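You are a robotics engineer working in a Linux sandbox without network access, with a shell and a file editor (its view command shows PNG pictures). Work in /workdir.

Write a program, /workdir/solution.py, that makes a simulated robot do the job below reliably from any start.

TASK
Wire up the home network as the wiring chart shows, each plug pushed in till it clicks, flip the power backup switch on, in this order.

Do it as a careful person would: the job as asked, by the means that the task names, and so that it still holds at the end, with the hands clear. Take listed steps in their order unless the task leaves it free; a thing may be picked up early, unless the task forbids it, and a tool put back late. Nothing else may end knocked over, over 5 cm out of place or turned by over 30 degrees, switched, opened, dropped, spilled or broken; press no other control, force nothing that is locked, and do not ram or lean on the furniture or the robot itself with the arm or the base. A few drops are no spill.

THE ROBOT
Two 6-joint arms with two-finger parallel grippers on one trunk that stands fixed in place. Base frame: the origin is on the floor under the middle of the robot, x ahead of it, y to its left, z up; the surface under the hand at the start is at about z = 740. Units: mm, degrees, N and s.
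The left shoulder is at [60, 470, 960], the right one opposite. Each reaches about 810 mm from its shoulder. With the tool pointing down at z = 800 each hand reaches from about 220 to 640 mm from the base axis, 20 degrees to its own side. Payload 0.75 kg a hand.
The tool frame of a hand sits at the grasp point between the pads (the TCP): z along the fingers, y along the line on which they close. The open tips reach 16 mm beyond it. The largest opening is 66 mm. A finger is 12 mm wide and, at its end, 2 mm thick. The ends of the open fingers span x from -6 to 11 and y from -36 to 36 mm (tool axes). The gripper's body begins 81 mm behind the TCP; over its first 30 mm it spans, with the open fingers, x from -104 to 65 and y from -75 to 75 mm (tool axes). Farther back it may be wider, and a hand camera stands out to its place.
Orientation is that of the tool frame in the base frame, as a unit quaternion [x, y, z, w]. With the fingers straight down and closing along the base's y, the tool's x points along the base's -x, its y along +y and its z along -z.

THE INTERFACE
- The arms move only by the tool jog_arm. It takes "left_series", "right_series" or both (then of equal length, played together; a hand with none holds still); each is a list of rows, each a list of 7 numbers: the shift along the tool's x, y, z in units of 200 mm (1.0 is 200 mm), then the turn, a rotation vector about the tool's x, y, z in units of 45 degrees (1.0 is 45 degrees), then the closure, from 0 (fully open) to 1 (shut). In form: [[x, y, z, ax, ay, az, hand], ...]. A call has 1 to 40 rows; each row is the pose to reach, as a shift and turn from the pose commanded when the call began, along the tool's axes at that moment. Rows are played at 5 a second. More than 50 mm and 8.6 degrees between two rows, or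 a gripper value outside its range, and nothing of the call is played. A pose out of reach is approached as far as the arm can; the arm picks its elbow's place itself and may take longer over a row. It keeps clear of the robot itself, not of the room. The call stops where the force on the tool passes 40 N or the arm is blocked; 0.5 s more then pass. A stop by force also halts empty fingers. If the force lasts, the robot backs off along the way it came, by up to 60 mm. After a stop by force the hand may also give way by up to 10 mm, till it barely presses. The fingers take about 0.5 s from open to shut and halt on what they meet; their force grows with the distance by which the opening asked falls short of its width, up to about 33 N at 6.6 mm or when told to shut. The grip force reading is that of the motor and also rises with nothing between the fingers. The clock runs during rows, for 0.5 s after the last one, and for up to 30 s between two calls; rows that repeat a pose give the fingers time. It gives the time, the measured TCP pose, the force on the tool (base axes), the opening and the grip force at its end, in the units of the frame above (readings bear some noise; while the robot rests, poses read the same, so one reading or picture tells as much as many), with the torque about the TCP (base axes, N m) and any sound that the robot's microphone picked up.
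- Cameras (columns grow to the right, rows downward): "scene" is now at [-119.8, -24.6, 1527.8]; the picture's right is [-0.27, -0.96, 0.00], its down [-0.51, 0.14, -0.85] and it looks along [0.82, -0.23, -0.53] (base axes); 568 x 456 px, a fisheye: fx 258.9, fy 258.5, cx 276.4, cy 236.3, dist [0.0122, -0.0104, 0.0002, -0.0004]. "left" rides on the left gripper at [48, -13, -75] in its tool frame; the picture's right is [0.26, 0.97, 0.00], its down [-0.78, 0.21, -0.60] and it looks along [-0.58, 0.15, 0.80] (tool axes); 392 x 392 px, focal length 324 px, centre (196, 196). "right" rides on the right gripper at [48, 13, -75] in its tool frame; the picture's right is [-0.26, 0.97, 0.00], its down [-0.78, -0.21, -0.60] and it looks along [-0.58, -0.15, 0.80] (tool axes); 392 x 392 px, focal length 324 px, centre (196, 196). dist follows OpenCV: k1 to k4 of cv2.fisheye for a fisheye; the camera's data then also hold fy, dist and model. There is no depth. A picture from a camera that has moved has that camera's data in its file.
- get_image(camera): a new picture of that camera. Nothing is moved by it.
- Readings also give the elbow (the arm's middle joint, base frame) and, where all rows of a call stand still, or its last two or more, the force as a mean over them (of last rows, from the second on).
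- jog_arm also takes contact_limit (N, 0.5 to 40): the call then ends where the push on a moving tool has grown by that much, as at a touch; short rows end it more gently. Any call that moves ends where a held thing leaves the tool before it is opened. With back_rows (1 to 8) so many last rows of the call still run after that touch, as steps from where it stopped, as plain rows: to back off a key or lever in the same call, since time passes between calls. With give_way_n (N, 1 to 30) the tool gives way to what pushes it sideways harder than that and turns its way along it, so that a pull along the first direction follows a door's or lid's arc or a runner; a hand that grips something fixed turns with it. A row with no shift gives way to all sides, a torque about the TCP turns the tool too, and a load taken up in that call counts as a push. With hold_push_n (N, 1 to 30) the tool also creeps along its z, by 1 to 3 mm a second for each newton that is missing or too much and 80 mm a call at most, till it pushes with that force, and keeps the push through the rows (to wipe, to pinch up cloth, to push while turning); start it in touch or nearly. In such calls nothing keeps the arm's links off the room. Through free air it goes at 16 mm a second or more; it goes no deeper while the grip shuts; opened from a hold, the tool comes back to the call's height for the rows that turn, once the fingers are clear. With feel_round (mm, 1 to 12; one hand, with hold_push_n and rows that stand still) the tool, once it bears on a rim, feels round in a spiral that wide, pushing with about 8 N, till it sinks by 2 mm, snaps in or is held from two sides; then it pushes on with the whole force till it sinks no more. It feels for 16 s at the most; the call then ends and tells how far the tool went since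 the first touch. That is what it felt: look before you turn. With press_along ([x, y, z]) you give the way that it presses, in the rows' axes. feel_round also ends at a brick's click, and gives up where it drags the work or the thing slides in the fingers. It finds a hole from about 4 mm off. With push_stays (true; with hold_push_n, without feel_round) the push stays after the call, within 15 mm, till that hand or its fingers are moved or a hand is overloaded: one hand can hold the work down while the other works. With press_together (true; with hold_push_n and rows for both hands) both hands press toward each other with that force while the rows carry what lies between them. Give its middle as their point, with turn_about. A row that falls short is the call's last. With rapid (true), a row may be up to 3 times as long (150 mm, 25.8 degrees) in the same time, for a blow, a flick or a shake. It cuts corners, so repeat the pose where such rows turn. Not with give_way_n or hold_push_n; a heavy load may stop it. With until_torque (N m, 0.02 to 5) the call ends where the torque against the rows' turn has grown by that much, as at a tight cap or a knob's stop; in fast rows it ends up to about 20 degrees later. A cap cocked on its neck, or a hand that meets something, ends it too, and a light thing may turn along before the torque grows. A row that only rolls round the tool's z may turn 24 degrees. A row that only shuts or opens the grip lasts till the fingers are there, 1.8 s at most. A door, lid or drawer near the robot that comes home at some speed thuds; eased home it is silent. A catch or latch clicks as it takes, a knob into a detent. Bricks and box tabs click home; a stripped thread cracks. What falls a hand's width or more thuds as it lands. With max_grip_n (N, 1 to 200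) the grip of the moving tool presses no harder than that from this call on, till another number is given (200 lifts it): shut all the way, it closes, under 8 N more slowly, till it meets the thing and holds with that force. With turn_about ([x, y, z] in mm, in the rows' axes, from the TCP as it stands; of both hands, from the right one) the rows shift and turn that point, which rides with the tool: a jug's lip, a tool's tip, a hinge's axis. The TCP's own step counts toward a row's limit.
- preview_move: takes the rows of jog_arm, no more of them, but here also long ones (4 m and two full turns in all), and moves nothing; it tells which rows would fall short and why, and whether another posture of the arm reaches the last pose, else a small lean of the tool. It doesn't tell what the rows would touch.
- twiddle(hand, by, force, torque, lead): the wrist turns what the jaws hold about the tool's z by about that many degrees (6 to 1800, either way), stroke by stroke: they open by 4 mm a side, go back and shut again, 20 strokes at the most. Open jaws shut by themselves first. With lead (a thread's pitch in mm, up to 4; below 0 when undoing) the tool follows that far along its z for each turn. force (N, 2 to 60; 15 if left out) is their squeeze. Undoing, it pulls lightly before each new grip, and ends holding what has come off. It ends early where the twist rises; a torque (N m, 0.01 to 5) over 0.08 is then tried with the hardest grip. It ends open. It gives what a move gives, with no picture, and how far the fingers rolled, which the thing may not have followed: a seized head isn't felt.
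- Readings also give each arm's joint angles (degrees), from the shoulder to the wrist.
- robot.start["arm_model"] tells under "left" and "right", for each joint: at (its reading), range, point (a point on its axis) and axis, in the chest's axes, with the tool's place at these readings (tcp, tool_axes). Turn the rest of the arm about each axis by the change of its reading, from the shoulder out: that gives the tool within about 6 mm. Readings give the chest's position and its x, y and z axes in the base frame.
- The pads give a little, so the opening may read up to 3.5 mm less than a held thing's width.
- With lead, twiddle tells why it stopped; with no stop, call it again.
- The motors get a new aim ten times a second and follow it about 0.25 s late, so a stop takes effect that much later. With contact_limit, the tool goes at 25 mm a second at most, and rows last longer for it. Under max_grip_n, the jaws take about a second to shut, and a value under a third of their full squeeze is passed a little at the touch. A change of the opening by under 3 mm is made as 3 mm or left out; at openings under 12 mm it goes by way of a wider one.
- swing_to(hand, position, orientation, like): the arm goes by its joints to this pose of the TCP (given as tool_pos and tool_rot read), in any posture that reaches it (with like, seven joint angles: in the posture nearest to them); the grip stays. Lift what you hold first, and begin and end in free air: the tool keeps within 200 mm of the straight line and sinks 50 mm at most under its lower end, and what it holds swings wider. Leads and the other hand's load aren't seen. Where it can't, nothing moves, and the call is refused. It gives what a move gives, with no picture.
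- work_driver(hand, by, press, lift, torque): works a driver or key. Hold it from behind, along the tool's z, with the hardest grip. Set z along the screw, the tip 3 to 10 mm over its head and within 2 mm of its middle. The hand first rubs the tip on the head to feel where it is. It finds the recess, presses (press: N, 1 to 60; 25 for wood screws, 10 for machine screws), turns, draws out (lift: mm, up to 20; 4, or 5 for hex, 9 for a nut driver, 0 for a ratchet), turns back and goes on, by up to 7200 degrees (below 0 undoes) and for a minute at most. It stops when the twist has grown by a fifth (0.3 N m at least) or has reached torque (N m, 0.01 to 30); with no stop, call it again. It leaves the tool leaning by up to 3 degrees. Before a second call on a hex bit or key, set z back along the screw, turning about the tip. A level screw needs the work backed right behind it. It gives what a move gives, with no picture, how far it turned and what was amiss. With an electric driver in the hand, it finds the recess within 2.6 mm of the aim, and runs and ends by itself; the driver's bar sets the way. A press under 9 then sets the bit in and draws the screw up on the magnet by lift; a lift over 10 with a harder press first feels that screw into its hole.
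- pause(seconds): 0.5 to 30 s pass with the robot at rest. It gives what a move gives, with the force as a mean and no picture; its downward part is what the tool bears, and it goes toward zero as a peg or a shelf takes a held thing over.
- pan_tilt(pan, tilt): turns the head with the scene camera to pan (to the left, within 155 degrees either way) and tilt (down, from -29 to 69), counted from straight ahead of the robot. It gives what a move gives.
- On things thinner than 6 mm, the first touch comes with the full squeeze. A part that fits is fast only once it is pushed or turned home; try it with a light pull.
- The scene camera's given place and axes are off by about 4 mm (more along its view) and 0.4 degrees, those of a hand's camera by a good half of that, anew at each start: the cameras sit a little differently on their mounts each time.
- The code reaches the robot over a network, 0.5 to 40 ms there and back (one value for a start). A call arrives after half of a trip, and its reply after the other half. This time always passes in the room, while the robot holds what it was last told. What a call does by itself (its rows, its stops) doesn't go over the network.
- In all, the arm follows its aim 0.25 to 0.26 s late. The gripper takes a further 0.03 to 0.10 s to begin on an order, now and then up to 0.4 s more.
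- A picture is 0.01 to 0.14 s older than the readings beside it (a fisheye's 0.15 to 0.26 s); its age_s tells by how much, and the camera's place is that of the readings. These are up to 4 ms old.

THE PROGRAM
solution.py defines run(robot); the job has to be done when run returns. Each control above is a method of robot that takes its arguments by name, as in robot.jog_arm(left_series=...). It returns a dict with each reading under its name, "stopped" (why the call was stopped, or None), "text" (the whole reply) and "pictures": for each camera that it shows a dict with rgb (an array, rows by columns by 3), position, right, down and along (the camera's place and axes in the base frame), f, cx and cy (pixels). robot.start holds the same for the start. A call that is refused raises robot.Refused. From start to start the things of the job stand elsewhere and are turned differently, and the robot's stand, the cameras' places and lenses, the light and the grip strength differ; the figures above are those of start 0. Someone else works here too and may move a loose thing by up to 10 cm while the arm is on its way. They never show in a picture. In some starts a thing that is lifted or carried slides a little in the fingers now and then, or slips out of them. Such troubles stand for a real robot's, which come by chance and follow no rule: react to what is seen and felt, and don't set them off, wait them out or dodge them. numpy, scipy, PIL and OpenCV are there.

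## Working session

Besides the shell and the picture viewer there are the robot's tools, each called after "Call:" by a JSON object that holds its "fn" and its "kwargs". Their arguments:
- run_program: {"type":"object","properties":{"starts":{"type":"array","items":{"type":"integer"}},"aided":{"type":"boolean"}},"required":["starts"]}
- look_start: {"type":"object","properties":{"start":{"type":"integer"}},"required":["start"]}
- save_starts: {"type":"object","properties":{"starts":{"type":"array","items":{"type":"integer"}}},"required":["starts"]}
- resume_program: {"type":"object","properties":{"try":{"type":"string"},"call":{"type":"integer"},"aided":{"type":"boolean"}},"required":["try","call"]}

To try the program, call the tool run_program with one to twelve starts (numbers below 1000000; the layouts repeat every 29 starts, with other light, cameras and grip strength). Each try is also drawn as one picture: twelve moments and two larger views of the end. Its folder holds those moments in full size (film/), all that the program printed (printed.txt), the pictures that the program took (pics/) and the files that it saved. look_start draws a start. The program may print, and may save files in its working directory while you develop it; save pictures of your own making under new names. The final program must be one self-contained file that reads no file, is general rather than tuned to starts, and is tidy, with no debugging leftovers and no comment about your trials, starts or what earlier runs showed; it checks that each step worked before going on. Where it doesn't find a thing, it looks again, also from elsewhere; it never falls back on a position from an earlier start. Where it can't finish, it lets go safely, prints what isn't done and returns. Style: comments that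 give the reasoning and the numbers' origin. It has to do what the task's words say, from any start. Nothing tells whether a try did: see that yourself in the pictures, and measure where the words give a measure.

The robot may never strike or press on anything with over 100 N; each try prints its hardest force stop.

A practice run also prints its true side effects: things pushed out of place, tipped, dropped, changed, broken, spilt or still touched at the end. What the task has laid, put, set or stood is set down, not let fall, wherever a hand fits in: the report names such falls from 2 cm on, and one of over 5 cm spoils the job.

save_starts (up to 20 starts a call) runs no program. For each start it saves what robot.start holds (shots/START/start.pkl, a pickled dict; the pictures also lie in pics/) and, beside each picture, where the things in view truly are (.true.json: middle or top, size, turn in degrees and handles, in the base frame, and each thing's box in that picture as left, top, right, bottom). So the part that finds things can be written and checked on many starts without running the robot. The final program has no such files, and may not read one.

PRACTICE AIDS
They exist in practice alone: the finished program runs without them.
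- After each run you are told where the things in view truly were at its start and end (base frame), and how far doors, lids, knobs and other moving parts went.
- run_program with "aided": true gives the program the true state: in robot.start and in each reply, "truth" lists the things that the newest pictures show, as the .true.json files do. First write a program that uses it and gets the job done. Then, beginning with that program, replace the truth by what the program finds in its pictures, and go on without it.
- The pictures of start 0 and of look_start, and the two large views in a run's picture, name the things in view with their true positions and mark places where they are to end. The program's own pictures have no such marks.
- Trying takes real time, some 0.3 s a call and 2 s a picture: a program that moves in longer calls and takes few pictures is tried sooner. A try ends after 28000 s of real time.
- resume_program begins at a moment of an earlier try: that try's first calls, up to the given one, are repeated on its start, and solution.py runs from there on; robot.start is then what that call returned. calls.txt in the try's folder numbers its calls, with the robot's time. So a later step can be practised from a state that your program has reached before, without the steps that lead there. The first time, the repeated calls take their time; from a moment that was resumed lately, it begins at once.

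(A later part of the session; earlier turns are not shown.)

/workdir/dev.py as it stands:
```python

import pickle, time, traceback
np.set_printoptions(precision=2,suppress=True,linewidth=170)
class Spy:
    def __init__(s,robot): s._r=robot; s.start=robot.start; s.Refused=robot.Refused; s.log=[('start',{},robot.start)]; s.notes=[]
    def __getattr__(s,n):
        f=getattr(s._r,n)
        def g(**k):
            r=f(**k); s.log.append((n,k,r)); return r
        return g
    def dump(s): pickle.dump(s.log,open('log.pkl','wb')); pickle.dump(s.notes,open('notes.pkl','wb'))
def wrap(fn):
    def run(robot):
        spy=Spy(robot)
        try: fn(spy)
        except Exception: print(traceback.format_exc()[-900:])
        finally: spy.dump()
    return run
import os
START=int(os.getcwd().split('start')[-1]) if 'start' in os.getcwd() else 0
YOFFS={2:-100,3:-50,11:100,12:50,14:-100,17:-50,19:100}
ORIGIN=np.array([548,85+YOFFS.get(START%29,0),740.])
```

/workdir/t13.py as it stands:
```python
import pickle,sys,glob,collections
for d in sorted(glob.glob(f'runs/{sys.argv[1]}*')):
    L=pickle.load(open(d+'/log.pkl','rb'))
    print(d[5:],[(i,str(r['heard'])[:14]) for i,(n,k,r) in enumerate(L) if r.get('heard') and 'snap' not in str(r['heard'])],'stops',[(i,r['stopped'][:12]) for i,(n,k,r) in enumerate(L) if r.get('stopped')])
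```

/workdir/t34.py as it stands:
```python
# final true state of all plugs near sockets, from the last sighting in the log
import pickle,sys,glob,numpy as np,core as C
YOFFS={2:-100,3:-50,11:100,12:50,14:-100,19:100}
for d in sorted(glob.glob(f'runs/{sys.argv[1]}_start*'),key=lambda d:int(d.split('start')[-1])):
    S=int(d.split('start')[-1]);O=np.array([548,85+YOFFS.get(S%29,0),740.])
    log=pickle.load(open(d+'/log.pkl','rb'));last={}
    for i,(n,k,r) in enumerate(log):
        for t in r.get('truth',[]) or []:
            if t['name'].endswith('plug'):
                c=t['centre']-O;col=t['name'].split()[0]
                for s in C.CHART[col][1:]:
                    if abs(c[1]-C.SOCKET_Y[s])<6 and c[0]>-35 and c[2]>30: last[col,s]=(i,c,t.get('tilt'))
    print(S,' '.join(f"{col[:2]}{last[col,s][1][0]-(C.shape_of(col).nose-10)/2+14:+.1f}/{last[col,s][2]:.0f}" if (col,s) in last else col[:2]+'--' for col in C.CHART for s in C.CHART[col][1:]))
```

Call:
{"fn": "run_program", "kwargs": {"starts": [95,125,156,188,219,249,279,309,322,350,387,418], "aided": true}}

```text
start 95: the program ran to its end; ended at 1561 s after 1060 calls; force stops 0; side effects: none; picture: runs/037_start95/film.png
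truly, at the start (base frame, mm): yellow network lead middle [346.0, 201.0, 743.0]; yellow network plug middle [476.0, 234.0, 746.0], turned -89.0 degrees; yellow network plug middle [477.0, 172.0, 746.0], turned -89.0 degrees; orange power lead middle [373.0, 56.0, 743.0]; orange power plug middle [463.0, 96.0, 746.0], turned -83.0 degrees; orange power plug middle [470.0, 35.0, 746.0], turned -83.0 degrees; black power lead middle [335.0, 399.0, 743.0]; black power plug middle [431.0, 425.0, 746.0], turned -93.0 degrees; black power plug middle [428.0, 363.0, 746.0], turned -93.0 degrees; blue network lead middle [301.0, -115.0, 743.0]; blue network plug middle [411.0, -105.0, 746.0], turned -101.0 degrees; blue network plug middle [399.0, -166.0, 746.0], turned -101.0 degrees; purple usb lead middle [315.0, -260.0, 743.0]; purple usb plug middle [424.0, -259.0, 745.0], turned -106.0 degrees; purple usb plug middle [407.0, -318.0, 745.0], turned -106.0 degrees; green audio lead middle [395.0, -74.0, 743.0]
truly, at the end (base frame, mm): yellow network lead middle [427.0, 248.0, 759.0]; yellow network plug middle [535.0, 107.0, 780.0], turned -90.0 degrees; orange power lead middle [441.0, 306.0, 766.0]; black power lead middle [441.0, 186.0, 764.0]; black power plug middle [533.0, 220.0, 779.0], turned -90.0 degrees; black power plug middle [533.0, 151.0, 779.0], turned -90.0 degrees; blue network lead middle [433.0, 9.0, 761.0]; blue network plug middle [535.0, 63.0, 780.0], turned -90.0 degrees; purple usb lead middle [434.0, -152.0, 762.0]; green audio lead middle [436.0, -196.0, 760.0]; memory module middle [400.0, -615.0, 769.0], turned -90.0 degrees; memory module middle [444.0, -615.0, 769.0], turned -90.0 degrees; blue tape gun middle [412.0, 614.0, 769.0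], turned 10.0 degrees; network card middle [484.0, -612.0, 778.0], turned -90.0 degrees; graphics card middle [540.0, -614.0, 782.0], turned -90.0 degrees; slotted foam holder middle [518.0, -615.0, 754.0], turned -90.0 degrees
truly, parts that move: power backup switch turns from -11 (shut) to 11 (open) degrees: -11 at the start, -11 to 10.9 on the way, 10.9 at the end
All is wired, and the switch is on.

start 125: the program ran to its end; ended at 1944 s after 1329 calls; force stops 0; side effects: none; picture: runs/037_start125/film.png
truly, at the start (base frame, mm): yellow network lead middle [306.0, 147.0, 743.0]; yellow network plug middle [419.0, 219.0, 746.0], turned -71.0 degrees; yellow network plug middle [440.0, 160.0, 746.0], turned -71.0 degrees; orange power lead middle [406.0, 29.0, 743.0]; orange power plug middle [474.0, 100.0, 746.0], turned -62.0 degrees; orange power plug middle [503.0, 46.0, 746.0], turned -61.0 degrees; black power lead middle [433.0, 486.0, 743.0]; black power plug middle [497.0, 411.0, 746.0], turned -121.0 degrees; blue network lead middle [324.0, -141.0, 743.0]; blue network plug middle [434.0, -138.0, 746.0], turned -105.0 degrees; blue network plug middle [418.0, -198.0, 746.0], turned -106.0 degrees; purple usb lead middle [377.0, -228.0, 743.0]; purple usb plug middle [462.0, -296.0, 745.0], turned -112.0 degrees; green audio lead middle [388.0, -100.0, 746.0]; green audio plug middle [474.0, -21.0, 745.0], turned -56.0 degrees; green audio plug middle [509.0, -72.0, 745.0], turned -56.0 degrees
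truly, at the end (base frame, mm): yellow network lead middle [427.0, 249.0, 758.0]; yellow network plug middle [535.0, 107.0, 780.0], turned -90.0 degrees; orange power lead middle [443.0, 302.0, 771.0]; black power lead middle [441.0, 182.0, 772.0]; blue network lead middle [433.0, 9.0, 762.0]; blue network plug middle [535.0, 63.0, 780.0], turned -90.0 degrees; blue network plug middle [536.0, -46.0, 780.0], turned -90.0 degrees; purple usb lead middle [434.0, -152.0, 762.0]; green audio lead middle [428.0, -228.0, 762.0]; green audio plug middle [536.0, -307.0, 780.0], turned 90.0 degrees; memory module middle [400.0, -615.0, 769.0], turned -90.0 degrees; memory module middle [444.0, -615.0, 769.0], turned -90.0 degrees; blue tape gun middle [412.0, 614.0, 769.0], turned 10.0 degrees; network card middle [484.0, -612.0, 778.0], turned -90.0 degrees; graphics card middle [540.0, -614.0, 782.0], turned -90.0 degrees; slotted foam holder middle [518.0, -615.0, 754.0], turned -90.0 degrees
truly, parts that move: power backup switch turns from -11 (shut) to 11 (open) degrees: -11 at the start, -11 to 11 on the way, 11 at the end
orange plug: the left hand was stopped on its way
All is wired, and the switch is on.

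start 156: the program ran to its end; ended at 4307 s after 2604 calls; force stops 2, the hardest at 40 N; side effects: none; picture: runs/037_start156/film.png
truly, at the start (base frame, mm): yellow network lead middle [316.0, 356.0, 743.0]; yellow network plug middle [451.0, 356.0, 746.0], turned -101.0 degrees; yellow network plug middle [437.0, 296.0, 746.0], turned -104.0 degrees; orange power lead middle [328.0, 133.0, 747.0]; orange power plug middle [355.0, 235.0, 746.0], turned -32.0 degrees; orange power plug middle [427.0, 169.0, 746.0], turned -53.0 degrees; black power lead middle [428.0, 418.0, 743.0]; black power plug middle [500.0, 486.0, 746.0], turned -65.0 degrees; black power plug middle [527.0, 430.0, 746.0], turned -65.0 degrees; blue network lead middle [333.0, -9.0, 743.0]; blue network plug middle [444.0, -4.0, 746.0], turned -104.0 degrees; blue network plug middle [429.0, -65.0, 746.0], turned -104.0 degrees; purple usb lead middle [412.0, -163.0, 743.0]; purple usb plug middle [519.0, -144.0, 745.0], turned -97.0 degrees; purple usb plug middle [512.0, -206.0, 745.0], turned -97.0 degrees; green audio lead middle [327.0, 136.0, 743.0]
truly, at the end (base frame, mm): yellow network lead middle [427.0, 348.0, 759.0]; yellow network plug middle [536.0, 489.0, 780.0], turned -90.0 degrees; orange power lead middle [442.0, 406.0, 766.0]; orange power plug middle [534.0, 441.0, 780.0], turned -90.0 degrees; orange power plug middle [534.0, 370.0, 780.0], turned -90.0 degrees; black power lead middle [441.0, 287.0, 769.0]; blue network lead middle [433.0, 112.0, 764.0]; purple usb lead middle [407.0, -62.0, 751.0]; green audio lead middle [497.0, -116.0, 771.0]; memory module middle [400.0, -515.0, 769.0], turned -90.0 degrees; memory module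 middle [444.0, -515.0, 769.0], turned -90.0 degrees; network card middle [484.0, -512.0, 778.0], turned -90.0 degrees; graphics card middle [540.0, -514.0, 782.0], turned -90.0 degrees; slotted foam holder middle [518.0, -515.0, 754.0], turned -90.0 degrees; disk drive middle [588.0, -515.0, 786.0], turned -90.0 degrees; disk drive middle [634.0, -515.0, 786.0], turned -90.0 degrees
truly, parts that move: power backup switch turns from -11 (shut) to 11 (open) degrees: -11 at the start, -11 to -11 on the way, -11 at the end
orange plug: the plug would not go in
Not done: purple lead to mini computer USB, power backup switch

start 188: the program ran to its end; ended at 1449 s after 1029 calls; force stops 0; side effects: none; picture: runs/037_start188/film.png
truly, at the start (base frame, mm): yellow network lead middle [366.0, 152.0, 743.0]; yellow network plug middle [500.0, 181.0, 746.0], turned -97.0 degrees; yellow network plug middle [492.0, 119.0, 746.0], turned -97.0 degrees; orange power lead middle [436.0, 98.0, 749.0]; orange power plug middle [532.0, 76.0, 746.0], turned -124.0 degrees; orange power plug middle [498.0, 24.0, 746.0], turned -124.0 degrees; black power lead middle [294.0, 212.0, 743.0]; black power plug middle [377.0, 266.0, 746.0], turned -76.0 degrees; black power plug middle [393.0, 206.0, 746.0], turned -76.0 degrees; blue network lead middle [329.0, -226.0, 743.0]; blue network plug middle [436.0, -252.0, 746.0], turned -120.0 degrees; blue network plug middle [405.0, -306.0, 746.0], turned -120.0 degrees; purple usb lead middle [364.0, -437.0, 743.0]; purple usb plug middle [449.0, -369.0, 745.0], turned -68.0 degrees; purple usb plug middle [472.0, -427.0, 745.0], turned -68.0 degrees; green audio lead middle [268.0, -40.0, 743.0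]
truly, at the end (base frame, mm): yellow network lead middle [427.0, 146.0, 760.0]; yellow network plug middle [535.0, 7.0, 780.0], turned -90.0 degrees; orange power lead middle [443.0, 203.0, 770.0]; black power lead middle [443.0, 91.0, 759.0]; black power plug middle [534.0, 120.0, 779.0], turned -90.0 degrees; black power plug middle [533.0, 51.0, 779.0], turned -90.0 degrees; blue network lead middle [433.0, -91.0, 761.0]; blue network plug middle [535.0, -37.0, 780.0], turned -90.0 degrees; purple usb lead middle [434.0, -252.0, 762.0]; purple usb plug middle [534.0, -315.0, 780.0], turned -90.0 degrees; green audio lead middle [428.0, -321.0, 761.0]; green audio plug middle [536.0, -407.0, 780.0], turned -90.0 degrees; blue tape gun middle [412.0, 514.0, 769.0], turned 10.0 degrees; memory module middle [400.0, -715.0, 769.0], turned -90.0 degrees; memory module middle [444.0, -715.0, 769.0], turned -90.0 degrees; network card middle [484.0, -712.0, 778.0], turned -90.0 degrees
truly, parts that move: power backup switch turns from -11 (shut) to 11 (open) degrees: -11 at the start, -11 to 10.9 on the way, 10.9 at the end; brown carton back bottom flap turns from 90 (shut) to 0 (open) degrees: 0 at the start, 0 to 0 on the way, 0 at the end; brown carton back wall turns from 90 (shut) to 0 (open) degrees: 178 at the start, 178 to 178 on the way, 178 at the end; brown carton back top flap turns from 90 (shut) to 0 (open) degrees: 0 at the start, 0 to 0 on the way, 0 at the end
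All is wired, and the switch is on.

start 219: the program ran to its end; ended at 1741 s after 1176 calls; force stops 0; side effects: none; picture: runs/037_start219/film.png
truly, at the start (base frame, mm): yellow network lead middle [349.0, 262.0, 744.0]; yellow network plug middle [475.0, 287.0, 746.0], turned -95.0 degrees; yellow network plug middle [484.0, 229.0, 746.0], turned -93.0 degrees; orange power lead middle [435.0, 53.0, 743.0]; orange power plug middle [499.0, 34.0, 746.0], turned -92.0 degrees; orange power plug middle [497.0, -28.0, 746.0], turned -92.0 degrees; black power lead middle [361.0, 337.0, 744.0]; black power plug middle [434.0, 406.0, 746.0], turned -64.0 degrees; black power plug middle [458.0, 349.0, 746.0], turned -64.0 degrees; blue network lead middle [271.0, -195.0, 744.0]; blue network plug middle [359.0, -121.0, 746.0], turned -60.0 degrees; blue network plug middle [359.0, -157.0, 747.0], turned -46.0 degrees; purple usb lead middle [311.0, -254.0, 744.0]; purple usb plug middle [420.0, -238.0, 745.0], turned -95.0 degrees; purple usb plug middle [408.0, -290.0, 745.0], turned -93.0 degrees; green audio lead middle [298.0, 37.0, 743.0]
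truly, at the end (base frame, mm): yellow network lead middle [427.0, 248.0, 759.0]; yellow network plug middle [535.0, 107.0, 780.0], turned -90.0 degrees; orange power lead middle [464.0, 349.0, 773.0]; black power lead middle [441.0, 185.0, 767.0]; black power plug middle [533.0, 151.0, 779.0], turned 90.0 degrees; black power plug middle [534.0, 220.0, 780.0], turned 90.0 degrees; blue network lead middle [438.0, -14.0, 762.0]; blue network plug middle [535.0, 63.0, 780.0], turned -90.0 degrees; purple usb lead middle [440.0, -129.0, 763.0]; green audio lead middle [428.0, -220.0, 760.0]; green audio plug middle [536.0, -307.0, 780.0], turned -90.0 degrees; memory module middle [400.0, -615.0, 769.0], turned -90.0 degrees; memory module middle [444.0, -615.0, 769.0], turned -90.0 degrees; blue tape gun middle [412.0, 614.0, 769.0], turned 10.0 degrees; network card middle [484.0, -612.0, 778.0], turned -90.0 degrees; graphics card middle [540.0, -614.0, 782.0], turned -90.0 degrees
truly, parts that move: power backup switch turns from -11 (shut) to 11 (open) degrees: -11 at the start, -11 to 11 on the way, 11 at the end
All is wired, and the switch is on.

start 249: the program ran to its end; ended at 1517 s after 1046 calls; force stops 0; side effects: none; picture: runs/037_start249/film.png
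truly, at the start (base frame, mm): yellow network lead middle [312.0, 169.0, 743.0]; yellow network plug middle [430.0, 234.0, 746.0], turned -74.0 degrees; yellow network plug middle [447.0, 175.0, 746.0], turned -75.0 degrees; orange power lead middle [369.0, 101.0, 743.0]; orange power plug middle [465.0, 125.0, 746.0], turned -94.0 degrees; orange power plug middle [460.0, 63.0, 746.0], turned -94.0 degrees; black power lead middle [420.0, 324.0, 743.0]; black power plug middle [515.0, 352.0, 746.0], turned -92.0 degrees; black power plug middle [513.0, 290.0, 746.0], turned -92.0 degrees; blue network lead middle [267.0, -134.0, 743.0]; blue network plug middle [367.0, -86.0, 746.0], turned -81.0 degrees; blue network plug middle [377.0, -147.0, 746.0], turned -81.0 degrees; purple usb lead middle [278.0, -296.0, 743.0]; purple usb plug middle [370.0, -239.0, 745.0], turned -75.0 degrees; purple usb plug middle [387.0, -299.0, 745.0], turned -75.0 degrees; green audio lead middle [387.0, -43.0, 743.0]
truly, at the end (base frame, mm): yellow network lead middle [427.0, 248.0, 758.0]; yellow network plug middle [535.0, 107.0, 779.0], turned -90.0 degrees; orange power lead middle [442.0, 306.0, 766.0]; black power lead middle [441.0, 185.0, 765.0]; blue network lead middle [433.0, 9.0, 761.0]; blue network plug middle [535.0, 63.0, 780.0], turned -90.0 degrees; blue network plug middle [535.0, -46.0, 780.0], turned -90.0 degrees; purple usb lead middle [434.0, -152.0, 762.0]; green audio lead middle [429.0, -212.0, 760.0]; green audio plug middle [536.0, -307.0, 780.0], turned -90.0 degrees; memory module middle [400.0, -615.0, 769.0], turned -90.0 degrees; memory module middle [444.0, -615.0, 769.0], turned -90.0 degrees; blue tape gun middle [412.0, 614.0, 769.0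], turned 10.0 degrees; network card middle [484.0, -612.0, 778.0], turned -90.0 degrees; graphics card middle [540.0, -614.0, 782.0], turned -90.0 degrees; slotted foam holder middle [518.0, -615.0, 754.0], turned -90.0 degrees
truly, parts that move: power backup switch turns from -11 (shut) to 11 (open) degrees: -11 at the start, -11 to 10.9 on the way, 10.9 at the end
All is wired, and the switch is on.

start 279: the program ran to its end; ended at 1506 s after 1058 calls; force stops 0; side effects: none; picture: runs/037_start279/film.png
truly, at the start (base frame, mm): yellow network lead middle [369.0, 235.0, 743.0]; yellow network plug middle [502.0, 213.0, 746.0], turned -113.0 degrees; yellow network plug middle [478.0, 155.0, 746.0], turned -113.0 degrees; orange power lead middle [390.0, 8.0, 744.0]; orange power plug middle [439.0, 86.0, 746.0], turned -53.0 degrees; black power lead middle [373.0, 345.0, 743.0]; black power plug middle [446.0, 412.0, 746.0], turned -66.0 degrees; black power plug middle [472.0, 356.0, 746.0], turned -66.0 degrees; blue network lead middle [339.0, -147.0, 743.0]; blue network plug middle [450.0, -140.0, 746.0], turned -103.0 degrees; blue network plug middle [436.0, -201.0, 746.0], turned -103.0 degrees; purple usb lead middle [356.0, -255.0, 743.0]; purple usb plug middle [465.0, -256.0, 745.0], turned -107.0 degrees; purple usb plug middle [446.0, -316.0, 745.0], turned -107.0 degrees; green audio lead middle [326.0, -4.0, 743.0]; green audio plug middle [444.0, -30.0, 746.0], turned -117.0 degrees
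truly, at the end (base frame, mm): yellow network lead middle [427.0, 249.0, 758.0]; yellow network plug middle [535.0, 107.0, 780.0], turned -90.0 degrees; orange power lead middle [442.0, 304.0, 764.0]; black power lead middle [441.0, 185.0, 764.0]; black power plug middle [534.0, 220.0, 780.0], turned -90.0 degrees; black power plug middle [533.0, 151.0, 779.0], turned -90.0 degrees; blue network lead middle [433.0, 9.0, 761.0]; blue network plug middle [536.0, 63.0, 780.0], turned -90.0 degrees; purple usb lead middle [434.0, -152.0, 761.0]; green audio lead middle [427.0, -221.0, 761.0]; green audio plug middle [536.0, -307.0, 780.0], turned -90.0 degrees; memory module middle [400.0, -615.0, 769.0], turned -90.0 degrees; memory module middle [444.0, -615.0, 769.0], turned -90.0 degrees; blue tape gun middle [412.0, 614.0, 769.0], turned 10.0 degrees; network card middle [484.0, -612.0, 778.0], turned -90.0 degrees; graphics card middle [540.0, -614.0, 782.0], turned -90.0 degrees
truly, parts that move: power backup switch turns from -11 (shut) to 11 (open) degrees: -11 at the start, -11 to 11 on the way, 11 at the end
All is wired, and the switch is on.

start 309: the program ran to its end; ended at 1618 s after 1115 calls; force stops 1, the hardest at 40 N; side effects: none; picture: runs/037_start309/film.png
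truly, at the start (base frame, mm): yellow network lead middle [354.0, 322.0, 743.0]; yellow network plug middle [489.0, 319.0, 746.0], turned -105.0 degrees; yellow network plug middle [473.0, 259.0, 746.0], turned -105.0 degrees; orange power lead middle [370.0, 131.0, 743.0]; orange power plug middle [428.0, 211.0, 746.0], turned -54.0 degrees; orange power plug middle [465.0, 161.0, 746.0], turned -54.0 degrees; black power lead middle [429.0, 503.0, 743.0]; black power plug middle [508.0, 564.0, 746.0], turned -70.0 degrees; black power plug middle [529.0, 505.0, 746.0], turned -70.0 degrees; blue network lead middle [367.0, -15.0, 743.0]; purple usb lead middle [278.0, -166.0, 743.0]; purple usb plug middle [377.0, -121.0, 745.0], turned -82.0 degrees; purple usb plug middle [386.0, -183.0, 745.0], turned -82.0 degrees; green audio lead middle [291.0, 68.0, 744.0]; green audio plug middle [389.0, 139.0, 746.0], turned -68.0 degrees; power backup switch middle [606.0, 345.0, 811.0], turned to -11.0 degrees (shut -11.0, open 11.0)
truly, at the end (base frame, mm): yellow network lead middle [427.0, 348.0, 759.0]; orange power lead middle [442.0, 406.0, 765.0]; black power lead middle [441.0, 286.0, 765.0]; blue network lead middle [433.0, 104.0, 762.0]; blue network plug middle [536.0, 54.0, 780.0], turned -90.0 degrees; purple usb lead middle [434.0, -52.0, 761.0]; purple usb plug middle [533.0, 10.0, 779.0], turned -90.0 degrees; green audio lead middle [427.0, -121.0, 761.0]; green audio plug middle [536.0, -34.0, 780.0], turned -90.0 degrees; memory module middle [400.0, -515.0, 769.0], turned -90.0 degrees; memory module middle [444.0, -515.0, 769.0], turned -90.0 degrees; network card middle [484.0, -512.0, 778.0], turned -90.0 degrees; graphics card middle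 [540.0, -514.0, 782.0], turned -90.0 degrees; slotted foam holder middle [518.0, -515.0, 754.0], turned -90.0 degrees; disk drive middle [588.0, -515.0, 786.0], turned -90.0 degrees; blue tape gun middle [412.0, 714.0, 769.0], turned 10.0 degrees
truly, parts that move: power backup switch turns from -11 (shut) to 11 (open) degrees: -11 at the start, -11 to 10.9 on the way, 10.9 at the end
All is wired, and the switch is on.

start 322: the program ran to its end; ended at 1603 s after 1109 calls; force stops 0; side effects: none; picture: runs/037_start322/film.png
truly, at the start (base frame, mm): yellow network lead middle [316.0, 170.0, 743.0]; yellow network plug middle [448.0, 197.0, 746.0], turned -92.0 degrees; yellow network plug middle [447.0, 135.0, 746.0], turned -92.0 degrees; orange power lead middle [416.0, -25.0, 743.0]; orange power plug middle [477.0, 52.0, 746.0], turned -56.0 degrees; black power lead middle [385.0, 285.0, 743.0]; black power plug middle [480.0, 313.0, 746.0], turned -92.0 degrees; black power plug middle [478.0, 251.0, 746.0], turned -92.0 degrees; blue network lead middle [413.0, -236.0, 744.0]; blue network plug middle [510.0, -222.0, 746.0], turned -111.0 degrees; blue network plug middle [520.0, -291.0, 746.0], turned -103.0 degrees; purple usb lead middle [265.0, -336.0, 743.0]; purple usb plug middle [367.0, -300.0, 745.0], turned -87.0 degrees; purple usb plug middle [370.0, -362.0, 745.0], turned -87.0 degrees; green audio lead middle [385.0, -176.0, 744.0]; green audio plug middle [473.0, -99.0, 745.0], turned -64.0 degrees
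truly, at the end (base frame, mm): yellow network lead middle [426.0, 206.0, 762.0]; yellow network plug middle [536.0, 57.0, 780.0], turned -90.0 degrees; orange power lead middle [442.0, 253.0, 767.0]; black power lead middle [441.0, 135.0, 766.0]; black power plug middle [534.0, 170.0, 780.0], turned -89.0 degrees; black power plug middle [534.0, 101.0, 780.0], turned -90.0 degrees; blue network lead middle [433.0, -42.0, 761.0]; blue network plug middle [536.0, 13.0, 780.0], turned -90.0 degrees; purple usb lead middle [434.0, -202.0, 762.0]; green audio lead middle [428.0, -270.0, 760.0]; green audio plug middle [536.0, -357.0, 780.0], turned 90.0 degrees; blue tape gun middle [412.0, 564.0, 769.0], turned 10.0 degrees; memory module middle [400.0, -665.0, 769.0], turned -90.0 degrees; memory module middle [444.0, -665.0, 769.0], turned -90.0 degrees; network card middle [484.0, -662.0, 778.0], turned -90.0 degrees; graphics card middle [540.0, -664.0, 782.0], turned -90.0 degrees
truly, parts that move: power backup switch turns from -11 (shut) to 11 (open) degrees: -11 at the start, -11 to 11 on the way, 11 at the end
All is wired, and the switch is on.

start 350: the program ran to its end; ended at 2329 s after 1530 calls; force stops 0; side effects: none; picture: runs/037_start350/film.png
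truly, at the start (base frame, mm): yellow network lead middle [334.0, 132.0, 743.0]; yellow network plug middle [469.0, 127.0, 746.0], turned -106.0 degrees; yellow network plug middle [452.0, 67.0, 746.0], turned -106.0 degrees; orange power lead middle [413.0, 3.0, 743.0]; orange power plug middle [499.0, -47.0, 746.0], turned -102.0 degrees; black power lead middle [419.0, 359.0, 743.0]; black power plug middle [517.0, 369.0, 746.0], turned -103.0 degrees; black power plug middle [504.0, 309.0, 746.0], turned -103.0 degrees; blue network lead middle [324.0, -277.0, 743.0]; blue network plug middle [430.0, -245.0, 746.0], turned -90.0 degrees; blue network plug middle [430.0, -307.0, 746.0], turned -90.0 degrees; purple usb lead middle [404.0, -394.0, 743.0]; green audio lead middle [387.0, -126.0, 743.0]; green audio plug middle [507.0, -144.0, 745.0], turned -113.0 degrees; green audio plug middle [482.0, -201.0, 745.0], turned -113.0 degrees; power backup switch middle [606.0, 145.0, 811.0], turned to -11.0 degrees (shut -11.0, open 11.0)
truly, at the end (base frame, mm): yellow network lead middle [427.0, 148.0, 759.0]; yellow network plug middle [536.0, 289.0, 780.0], turned -90.0 degrees; orange power lead middle [442.0, 204.0, 765.0]; orange power plug middle [533.0, 240.0, 779.0], turned -88.0 degrees; orange power plug middle [534.0, 170.0, 780.0], turned -90.0 degrees; black power lead middle [441.0, 84.0, 765.0]; blue network lead middle [417.0, -76.0, 756.0]; purple usb lead middle [434.0, -253.0, 761.0]; green audio lead middle [428.0, -321.0, 760.0]; green audio plug middle [536.0, -407.0, 780.0], turned -90.0 degrees; blue tape gun middle [412.0, 514.0, 769.0], turned 10.0 degrees; memory module middle [400.0, -715.0, 769.0], turned -90.0 degrees; memory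 module middle [444.0, -715.0, 769.0], turned -90.0 degrees; network card middle [484.0, -712.0, 778.0], turned -90.0 degrees; graphics card middle [540.0, -714.0, 782.0], turned -90.0 degrees; slotted foam holder middle [518.0, -715.0, 754.0], turned -90.0 degrees
truly, parts that move: power backup switch turns from -11 (shut) to 11 (open) degrees: -11 at the start, -11 to -11 on the way, -11 at the end; brown carton back bottom flap turns from 90 (shut) to 0 (open) degrees: 0 at the start, 0 to 0 on the way, 0 at the end; brown carton back wall turns from 90 (shut) to 0 (open) degrees: 178 at the start, 178 to 178 on the way, 178 at the end; brown carton back top flap turns from 90 (shut) to 0 (open) degrees: 0 at the start, 0 to 0 on the way, 0 at the end
green plug: the right hand fell short of its aim
blue plug: the plug lies so that the hand can't take it
blue plug: the plug lies so that the hand can't take it
blue plug: the plug lies so that the hand can't take it
blue plug: the plug lies so that the hand can't take it
blue plug: the plug lies so that the hand can't take it
blue plug: the plug lies so that the hand can't take it
blue plug: the plug lies so that the hand can't take it
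blue plug: the plug lies so that the hand can't take it
blue plug: the plug lies so that the hand can't take it
blue plug: the plug lies so that the hand can't take it
blue plug: the plug lies so that the hand can't take it
blue plug: the plug lies so that the hand can't take it
blue plug: the plug lies so that the hand can't take it
blue plug: the plug lies so that the hand can't take it
blue plug: the plug lies so that the hand can't take it
blue plug: the plug lies so that the hand can't take it
blue plug: the plug lies so that the hand can't take it
blue plug: the plug lies so that the hand can't take it
blue plug: the plug lies so that the hand can't take it
blue plug: the plug lies so that the hand can't take it
blue plug: the plug lies so that the hand can't take it
blue plug: the plug lies so that the hand can't take it
blue plug: the plug lies so that the hand can't take it
blue plug: the plug lies so that the hand can't take it
blue plug: the plug lies so that the hand can't take it
blue plug: the plug lies so that the hand can't take it
blue plug: the plug lies so that the hand can't take it
blue plug: the plug lies so that the hand can't take it
blue plug: the plug lies so that the hand can't take it
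Not done: blue lead to mini computer LAN, power backup switch

start 387: the program ran to its end; ended at 1780 s after 1185 calls; force stops 0; side effects: none; picture: runs/037_start387/film.png
truly, at the start (base frame, mm): yellow network lead middle [391.0, 148.0, 743.0]; yellow network plug middle [526.0, 161.0, 746.0], turned -98.0 degrees; yellow network plug middle [516.0, 100.0, 746.0], turned -96.0 degrees; orange power lead middle [333.0, 93.0, 745.0]; orange power plug middle [407.0, 163.0, 746.0], turned -65.0 degrees; orange power plug middle [434.0, 89.0, 746.0], turned -72.0 degrees; black power lead middle [395.0, 415.0, 743.0]; black power plug middle [476.0, 358.0, 746.0], turned -107.0 degrees; blue network lead middle [349.0, -155.0, 743.0]; blue network plug middle [459.0, -162.0, 746.0], turned -110.0 degrees; blue network plug middle [438.0, -219.0, 746.0], turned -109.0 degrees; purple usb lead middle [418.0, -266.0, 743.0]; purple usb plug middle [523.0, -240.0, 745.0], turned -92.0 degrees; green audio lead middle [390.0, -16.0, 743.0]; green audio plug middle [511.0, -19.0, 745.0], turned -106.0 degrees; green audio plug middle [493.0, -79.0, 745.0], turned -106.0 degrees
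truly, at the end (base frame, mm): yellow network lead middle [427.0, 248.0, 759.0]; yellow network plug middle [536.0, 107.0, 780.0], turned -90.0 degrees; orange power lead middle [441.0, 306.0, 766.0]; black power lead middle [440.0, 186.0, 770.0]; black power plug middle [534.0, 220.0, 780.0], turned -90.0 degrees; black power plug middle [534.0, 151.0, 780.0], turned -90.0 degrees; blue network lead middle [433.0, 9.0, 761.0]; blue network plug middle [535.0, 63.0, 780.0], turned -90.0 degrees; purple usb lead middle [434.0, -152.0, 761.0]; green audio lead middle [428.0, -220.0, 760.0]; green audio plug middle [536.0, -307.0, 780.0], turned -90.0 degrees; memory module middle [400.0, -615.0, 769.0], turned -90.0 degrees; memory module middle [444.0, -615.0, 769.0], turned -90.0 degrees; network card middle [484.0, -612.0, 778.0], turned -90.0 degrees; blue tape gun middle [412.0, 614.0, 769.0], turned 10.0 degrees; graphics card middle [540.0, -614.0, 782.0], turned -90.0 degrees
truly, parts that move: power backup switch turns from -11 (shut) to 11 (open) degrees: -11 at the start, -11 to 11 on the way, 11 at the end
black plug: the plug slipped out of the fingers
All is wired, and the switch is on.

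start 418: the program ran to its end; ended at 1780 s after 1186 calls; force stops 0; side effects: none; picture: runs/037_start418/film.png
truly, at the start (base frame, mm): yellow network lead middle [386.0, 196.0, 743.0]; yellow network plug middle [517.0, 230.0, 746.0], turned -88.0 degrees; orange power lead middle [327.0, 141.0, 745.0]; orange power plug middle [403.0, 204.0, 746.0], turned -68.0 degrees; orange power plug middle [427.0, 141.0, 746.0], turned -73.0 degrees; black power lead middle [376.0, 424.0, 743.0]; black power plug middle [473.0, 447.0, 746.0], turned -95.0 degrees; black power plug middle [467.0, 385.0, 746.0], turned -95.0 degrees; blue network lead middle [294.0, -59.0, 743.0]; blue network plug middle [403.0, -68.0, 746.0], turned -111.0 degrees; blue network plug middle [381.0, -125.0, 746.0], turned -111.0 degrees; purple usb lead middle [372.0, -267.0, 743.0]; purple usb plug middle [458.0, -202.0, 745.0], turned -69.0 degrees; green audio lead middle [349.0, 26.0, 743.0]; green audio plug middle [460.0, 74.0, 745.0], turned -81.0 degrees; green audio plug middle [469.0, 12.0, 745.0], turned -81.0 degrees
truly, at the end (base frame, mm): yellow network lead middle [426.0, 301.0, 761.0]; yellow network plug middle [535.0, 157.0, 780.0], turned -90.0 degrees; orange power lead middle [490.0, 326.0, 767.0]; black power lead middle [441.0, 235.0, 766.0]; black power plug middle [534.0, 270.0, 779.0], turned -90.0 degrees; black power plug middle [533.0, 201.0, 779.0], turned -90.0 degrees; blue network lead middle [433.0, 59.0, 761.0]; blue network plug middle [535.0, 113.0, 780.0], turned -90.0 degrees; purple usb lead middle [434.0, -102.0, 761.0]; green audio lead middle [428.0, -169.0, 759.0]; memory module middle [400.0, -565.0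, 769.0], turned -90.0 degrees; memory module middle [444.0, -565.0, 769.0], turned -90.0 degrees; network card middle [484.0, -562.0, 778.0], turned -90.0 degrees; graphics card middle [540.0, -564.0, 782.0], turned -90.0 degrees; slotted foam holder middle [518.0, -565.0, 754.0], turned -90.0 degrees; blue tape gun middle [412.0, 664.0, 769.0], turned 10.0 degrees
truly, parts that move: power backup switch turns from -11 (shut) to 11 (open) degrees: -11 at the start, -11 to 11 on the way, 11 at the end
All is wired, and the switch is on.
```

```bash
cd /workdir; sed -i 's/17:-50,//' dev.py; python tr.py 037_start156 037_start350 | cut -c1-260 | head -120; python t34.py 037; python t13.py 037
```

```text
037_start156 [2600] H 11 m 3 b 0
   [377] DRAG tugs orange from call 378 [(-120, 63, -63)] None -> [(-120, 63, -63)]
   [377] orange [-120 63] yaw -63 x3.0 left p22 185 room [2 2] cov 3 end 2 [-64 1 5] s s !plug would not go in lay [-190 48] -88
   [659] purple [-28 -329] yaw -6 x0.0 right p26 None room [14 14] cov 0 end 1 [-7 1 -2] lay [-130 -176] 23
   [754] purple [-122 -171] yaw 54 x0.0 right p26 None room [14 14] cov 0 end 2 [54 2 -2] lay [-140 -160] 21
   [787] purple [-132 -152] yaw 62 x0.0 right p26 None room [14 14] cov 0 end 2 [61 0 -3] lay [-130 -160] 19
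   [821] purple [-123 -154] yaw 60 x0.0 right p26 None room [14 14] cov 0 end 2 [59 1 -2] lay [-130 -160] 20
   [855] purple [-124 -153] yaw 60 x0.0 right p26 None room [14 14] cov 0 end 2 [60 1 -2] lay [-130 -160] 20
   [889] purple [-125 -154] yaw 59 x0.0 right p26 None room [14 14] cov 0 end 2 [59 1 -1] lay [-130 -160] 19
   [923] purple [-124 -154] yaw 58 x0.0 right p26 None room [14 14] cov 0 end 2 [58 0 -2] lay [-130 -160] 19
   [957] purple [-123 -152] yaw 59 x0.0 right p26 None room [14 14] cov 0 end 2 [58 2 -1] lay [-130 -160] 19
   [991] purple [-125 -155] yaw 59 x0.0 right p26 None room [14 14] cov 0 end 2 [58 1 -1] lay [-130 -160] 19
   [1025] purple [-123 -153] yaw 58 x0.0 right p26 None room [14 14] cov 0 end 2 [58 1 -1] lay [-130 -160] 19
   [1059] purple [-124 -154] yaw 58 x0.0 right p26 None room [14 14] cov 0 end 2 [58 1 -1] lay [-130 -160] 19
   [1093] purple [-123 -155] yaw 59 x0.0 right p26 None room [14 14] cov 0 end 2 [59 1 -1] lay [-130 -160] 20
   [1127] purple [-125 -154] yaw 58 x0.0 right p26 None room [14 14] cov 0 end 2 [58 1 -1] lay [-130 -160] 18
   [1161] purple [-122 -153] yaw 58 x0.0 right p26 None room [14 14] cov 0 end 2 [58 1 -1] lay [-130 -160] 19
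   [1195] purple [-126 -154] yaw 59 x0.0 right p26 None room [14 14] cov 0 end 2 [59 1 -2] lay [-130 -160] 19
   [1229] purple [-125 -155] yaw 59 x0.0 right p26 None room [14 14] cov 0 end 2 [59 1 -1] lay [-130 -160] 19
   [1263] purple [-124 -153] yaw 59 x0.0 right p26 None room [14 14] cov 0 end 2 [58 1 -1] lay [-130 -160] 19
   [1297] purple [-124 -154] yaw 59 x0.0 right p26 None room [14 14] cov 0 end 2 [59 1 -1] lay [-130 -160] 19
   [1331] purple [-124 -153] yaw 59 x0.0 right p26 None room [14 14] cov 0 end 2 [59 0 -4] lay [-130 -160] 20
   [1365] purple [-124 -152] yaw 60 x0.0 right p26 None room [14 14] cov 0 end 2 [59 1 -2] lay [-130 -160] 20
   [1399] purple [-123 -155] yaw 58 x0.0 right p26 None room [14 14] cov 0 end 2 [58 1 -1] lay [-130 -160] 19
   [1433] purple [-123 -153] yaw 59 x0.0 right p26 None room [14 14] cov 0 end 2 [59 1 -1] lay [-130 -160] 20
   [1467] purple [-122 -153] yaw 59 x0.0 right p26 None room [14 14] cov 0 end 2 [59 1 -1] lay [-130 -160] 20
   [1501] purple [-125 -153] yaw 59 x0.0 right p26 None room [14 14] cov 0 end 2 [59 1 -1] lay [-130 -160] 20
   [1535] purple [-125 -153] yaw 60 x0.0 right p26 None room [14 14] cov 0 end 2 [59 1 -1] lay [-130 -160] 20
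   [1569] purple [-123 -156] yaw 59 x0.0 right p26 None room [14 14] cov 0 end 2 [59 0 -1] lay [-150 -144] 29
   [1603] purple [-147 -139] yaw 69 x0.0 right p26 None room [14 14] cov 0 end 2 [68 1 -3] lay [-140 -144] 26
   [1637] purple [-135 -139] yaw 64 x0.0 right p25 None room [1 14] cov 0 end 2 [64 1 -3] lay [-140 -144] 25
   [1671] purple [-136 -138] yaw 65 x0.0 right p26 None room [14 14] cov 0 end 2 [64 1 -4] lay [-140 -144] 24
   [1705] purple [-136 -138] yaw 64 x0.0 right p26 None room [0 14] cov 0 end 2 [64 1 -2] lay [-130 -144] 21
   [1739] purple [-128 -139] yaw 61 x0.0 right p26 None room [1 14] cov 0 end 2 [61 1 -3] lay [-130 -152] 19
   [1773] purple [-123 -147] yaw 59 x0.0 right p26 None room [10 14] cov 0 end 2 [58 1 -1] lay [-130 -152] 19
   [1807] purple [-125 -147] yaw 60 x0.0 right p26 None room [14 14] cov 0 end 2 [59 1 -1] lay [-130 -152] 20
   [1841] purple [-125 -145] yaw 60 x0.0 right p26 None room [12 14] cov 0 end 2 [60 1 -2] lay [-130 -152] 20
   [1875] purple [-124 -146] yaw 60 x0.0 right p26 None room [14 14] cov 0 end 2 [60 1 -1] lay [-130 -152] 20
   [1909] purple [-123 -144] yaw 60 x0.0 right p26 None room [5 14] cov 0 end 2 [60 1 -1] lay [-130 -152] 20
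   [1943] purple [-122 -146] yaw 60 x0.0 right p26 None room [10 14] cov 0 end 2 [60 2 -2] lay [-130 -152] 21
   [1977] purple [-125 -146] yaw 61 x0.0 right p26 None room [14 14] cov 0 end 2 [61 0 0] lay [-130 -152] 22
   [2011] purple [-127 -146] yaw 62 x0.0 right p26 None room [14 14] cov 0 end 2 [62 1 -1] lay [-130 -152] 22
   [2045] purple [-125 -148] yaw 60 x0.0 right p26 None room [14 14] cov 0 end 2 [60 1 -1] lay [-130 -152] 21
   [2079] purple [-124 -145] yaw 59 x0.0 right p26 None room [9 14] cov 0 end 2 [59 1 -1] lay [-130 -152] 20
   [2113] purple [-126 -145] yaw 61 x0.0 right p26 None room [14 14] cov 0 end 2 [60 1 -1] lay [-130 -152] 20
   [2147] purple [-124 -146] yaw 60 x0.0 right p26 None room [12 14] cov 0 end 2 [60 1 -1] lay [-130 -152] 20
   [2181] purple [-123 -146] yaw 60 x0.0 right p26 None room [13 14] cov 0 end 2 [60 2 -2] lay [-130 -152] 20
   [2213] green [-103 -53] yaw -17 x0.5 left p26 None room [14 14] cov 0 end 1 [-16 2 0] lay LIFT (-243, -116, -70, 0) (-138, -358, -60, -20) [-200 -141] lay [-150 -304] -52
   [2413] CHECK gr0.1/0.94 pu0.4/0.98 gr2.0/0.95 bl1.8/0.94 bl1.2/0.96 ye0.6/0.94 bl0.2/0.80 bl0.1/0.84 bl0.7/0.88 bl0.5/0.83 bl0.3/0.85 or0.0/0.98 or0.4/1.00 ye0.3/0.99 11
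037_start350 [1526] H 12 m 1 b 1
   [626] green [-43 -128] yaw -23 x0.5 right p22 -392.5 room [14 4] cov 0 end 1 [-24 3 -2] !right hand fell short of its lay [-130 -160] -55
   [675] CHECK pop pu-0.4/0.96 pu0.3/0.95 bl0.0/0.00 bl0.0/0.00 bl0.0/0.00 bl0.0/0.00 bl0.5/0.98 ye-0.2/0.98 bl1.6/0.86 bl1.9/0.91 or1.3/0.90 or0.3/0.96 ye0.1/0.97 9
   [675] SWEEP blue 0 n=3
   [681] blue [-58 -173] yaw -59 x0.0 right p22 -131 room [2 4] cov 5 end 2 [-58 -18 -40] !plug lies so that the hand c
   [697] blue [-57 -173] yaw -59 x0.0 right p22 -131 room [2 5] cov 5 end 2 [-58 -20 -40] !plug lies so that the hand c
   [715] DRAG tugs blue from call 716 [(-54, -174, -56)] None -> [(-54, -174, -56)]
   [715] blue [-57 -172] yaw -59 x0.0 right p22 -131 room [2 4] cov 6 end 2 [-58 -17 -42] !plug lies so that the hand c
   [731] blue [-57 -172] yaw -59 x0.0 right p22 -131 room [2 4] cov 5 end 2 [-58 -22 -39] !plug lies so that the hand c
   [749] DRAG tugs blue from call 750 [(-54, -175, -57)] None -> [(-54, -175, -57)]
   [749] blue [-57 -172] yaw -59 x0.0 right p22 -131 room [2 5] cov 5 end 2 [-59 -10 -44] !plug lies so that the hand c
   [765] blue [-57 -172] yaw -59 x0.0 right p22 -131 room [2 4] cov 5 end 2 [-59 -12 -42] !plug lies so that the hand c
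   [783] DRAG tugs blue from call 784 [(-53, -175, -57)] None -> [(-53, -175, -57)]
   [783] blue [-58 -172] yaw -59 x0.0 right p22 -131 room [2 5] cov 6 end 2 [-58 -19 -40] !plug lies so that the hand c
   [799] blue [-57 -172] yaw -59 x0.0 right p22 -131 room [2 4] cov 5 end 2 [-58 -18 -40] !plug lies so that the hand c
   [815] blue [-57 -172] yaw -59 x0.0 right p22 -131 room [2 4] cov 5 end 2 [-58 -21 -40] !plug lies so that the hand c
   [831] blue [-57 -172] yaw -59 x0.0 right p22 -131 room [14 5] cov 5 end 2 [-58 -22 -39] !plug lies so that the hand c
   [847] blue [-58 -172] yaw -59 x0.0 right p22 -131 room [2 4] cov 5 end 2 [-58 -17 -40] !plug lies so that the hand c
   [863] blue [-57 -172] yaw -59 x0.0 right p22 -131 room [14 5] cov 5 end 2 [-58 -21 -40] !plug lies so that the hand c
   [879] blue [-57 -172] yaw -59 x0.0 right p22 -131 room [14 4] cov 6 end 2 [-58 -19 -40] !plug lies so that the hand c
   [895] blue [-57 -172] yaw -59 x0.0 right p22 -131 room [14 4] cov 5 end 2 [-58 -19 -40] !plug lies so that the hand c
   [913] blue [-57 -172] yaw -59 x0.0 right p22 -131 room [14 5] cov 5 end 2 [-58 -19 -40] !plug lies so that the hand c
   [929] blue [-57 -172] yaw -59 x0.0 right p22 -131 room [14 5] cov 5 end 2 [-58 -18 -41] !plug lies so that the hand c
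   [947] DRAG tugs blue from call 948 [(-54, -174, -57)] None -> [(-54, -174, -57)]
   [947] blue [-57 -172] yaw -59 x0.0 right p23 -131 room [14 4] cov 5 end 2 [-58 -21 -40] !plug lies so that the hand c
   [963] blue [-58 -172] yaw -59 x0.0 right p22 -131 room [14 5] cov 5 end 2 [-58 -22 -40] !plug lies so that the hand c
   [981] DRAG tugs blue from call 982 [(-55, -174, -57)] None -> [(-55, -174, -57)]
   [981] blue [-57 -172] yaw -59 x0.0 right p22 -131 room [14 4] cov 6 end 2 [-58 -21 -39] !plug lies so that the hand c
   [997] blue [-57 -172] yaw -59 x0.0 right p22 -131 room [14 5] cov 5 end 2 [-58 -22 -39] !plug lies so that the hand c
   [1015] DRAG tugs blue from call 1016 [(-55, -174, -57)] None -> [(-55, -174, -57)]
   [1015] blue [-57 -172] yaw -59 x0.0 right p22 -131 room [14 5] cov 5 end 2 [-58 -17 -41] !plug lies so that the hand c
   [1031] blue [-57 -172] yaw -59 x0.0 right p22 -131 room [14 4] cov 5 end 2 [-58 -22 -40] !plug lies so that the hand c
   [1047] blue [-57 -172] yaw -59 x0.0 right p22 -131 room [14 4] cov 5 end 2 [-58 -22 -40] !plug lies so that the hand c
   [1063] blue [-57 -172] yaw -59 x0.0 right p23 -131 room [14 5] cov 5 end 2 [-58 -23 -40] !plug lies so that the hand c
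   [1079] blue [-58 -172] yaw -59 x0.0 right p22 -131 room [14 4] cov 5 end 2 [-58 -23 -40] !plug lies so that the hand c
   [1095] blue [-57 -172] yaw -59 x0.0 right p22 -131 room [14 5] cov 5 end 2 [-58 -22 -39] !plug lies so that the hand c
   [1111] blue [-57 -172] yaw -60 x0.0 right p22 -131 room [14 5] cov 5 end 2 [-58 -22 -40] !plug lies so that the hand c
   [1127] blue [-57 -172] yaw -59 x0.0 right p23 -131 room [14 4] cov 5 end 2 [-58 -22 -40] !plug lies so that the hand c
   [1143] blue [-57 -172] yaw -59 x0.0 right p23 -131 room [14 4] cov 6 end 2 [-58 -22 -40] !plug lies so that the hand c
   [1159] green [-87 -165] yaw -19 x0.5 right p22 -392.5 room [0 12] cov 3 end 1 [-18 -2 2] lay LIFT (-204, -148, -35, 0) (-130, -432, -60, 0) [-200 -202] m m b H
   [1339] CHECK gr0.7/0.92 pu0.7/0.99 gr0.5/0.95 pu-0.3/0.98 bl0.7/0.97 ye-0.2/0.97 bl1.6/0.88 bl1.5/0.91 or1.1/0.89 or0.2/0.97 ye0.1/0.98 11
95 ye-0.5/90 ye-0.5/90 bl-1.0/92 bl-1.0/93 or+0.0/91 or+0.0/90 bl-0.5/91 bl+0.5/90 pu+0.5/90 pu+0.5/91 gr+0.0/91 gr+0.0/91
125 ye-0.5/90 ye-0.5/91 bl+0.0/92 bl-1.0/92 or+0.0/90 or+0.0/91 bl-0.5/90 bl+0.5/90 pu+0.5/91 pu+0.5/91 gr+0.0/90 gr+0.0/90
156 ye+0.5/90 ye+0.5/90 bl+0.0/90 bl-1.0/91 or+0.0/89 or+0.0/90 bl-0.5/88 bl-0.5/89 pu-- pu-0.5/94 gr+0.0/90 gr+0.0/90
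188 ye-0.5/90 ye-0.5/91 bl+0.0/92 bl-1.0/93 or+0.0/90 or+0.0/90 bl-0.5/91 bl+0.5/90 pu+0.5/90 pu+0.5/90 gr+0.0/91 gr+0.0/90
219 ye+0.5/90 ye-0.5/91 bl+0.0/90 bl-1.0/93 or+0.0/90 or+0.0/89 bl-0.5/91 bl+0.5/90 pu+0.5/91 pu+0.5/91 gr+0.0/90 gr+0.0/90
249 ye+0.5/90 ye-0.5/91 bl+0.0/90 bl+0.0/91 or+0.0/90 or+0.0/90 bl-0.5/91 bl-0.5/91 pu-0.5/92 pu+0.5/90 gr+0.0/91 gr+0.0/90
279 ye+0.5/90 ye-0.5/90 bl+0.0/91 bl-1.0/93 or+0.0/91 or+0.0/91 bl+0.5/90 bl-0.5/91 pu-0.5/92 pu-0.5/91 gr+0.0/91 gr+0.0/91
309 ye+0.5/90 ye-0.5/91 bl+0.0/92 bl+0.0/90 or+0.0/90 or+0.0/93 bl-0.5/90 bl+0.5/90 pu-0.5/92 pu+0.5/90 gr+0.0/91 gr+0.0/90
322 ye+0.5/90 ye+0.5/90 bl+0.0/91 bl+0.0/90 or+0.0/92 or+0.0/92 bl+0.5/90 bl+0.5/90 pu+0.5/91 pu+0.5/90 gr+0.0/90 gr+0.0/90
350 ye+0.5/90 ye-0.5/91 bl-1.0/93 bl+0.0/91 or-1.0/92 or+0.0/89 bl+0.5/90 bl-3.5/115 pu-0.5/93 pu+0.5/91 gr+0.0/90 gr+0.0/90
387 ye+0.5/90 ye+0.5/90 bl+0.0/89 bl+0.0/89 or+0.0/91 or+0.0/90 bl-0.5/91 bl-0.5/91 pu-0.5/92 pu-0.5/91 gr+0.0/91 gr+0.0/90
418 ye-0.5/90 ye-0.5/90 bl+0.0/92 bl-1.0/93 or-1.0/92 or+0.0/90 bl-0.5/91 bl+0.5/90 pu-0.5/91 pu+0.5/91 gr+0.0/90 gr+0.0/90
037_start125 [(461, 'pop'), (1306, 'click')] stops [(461, 'stopped in r')]
037_start156 [] stops [(425, 'stopped in r'), (455, 'stopped in r')]
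037_start188 [(1007, 'click')] stops []
037_start219 [(1153, 'click')] stops []
037_start249 [(1025, 'click')] stops []
037_start279 [(1035, 'click')] stops []
037_start309 [(1092, 'click')] stops [(341, 'stopped in r')]
037_start322 [(1090, 'click')] stops []
037_start350 [(640, 'pop'), (1177, 'thud')] stops []
037_start387 [(1164, 'click')] stops [(285, 'stopped in r')]
037_start418 [(315, 'pop'), (1161, 'click')] stops []
037_start95 [(1037, 'click')] stops []
```

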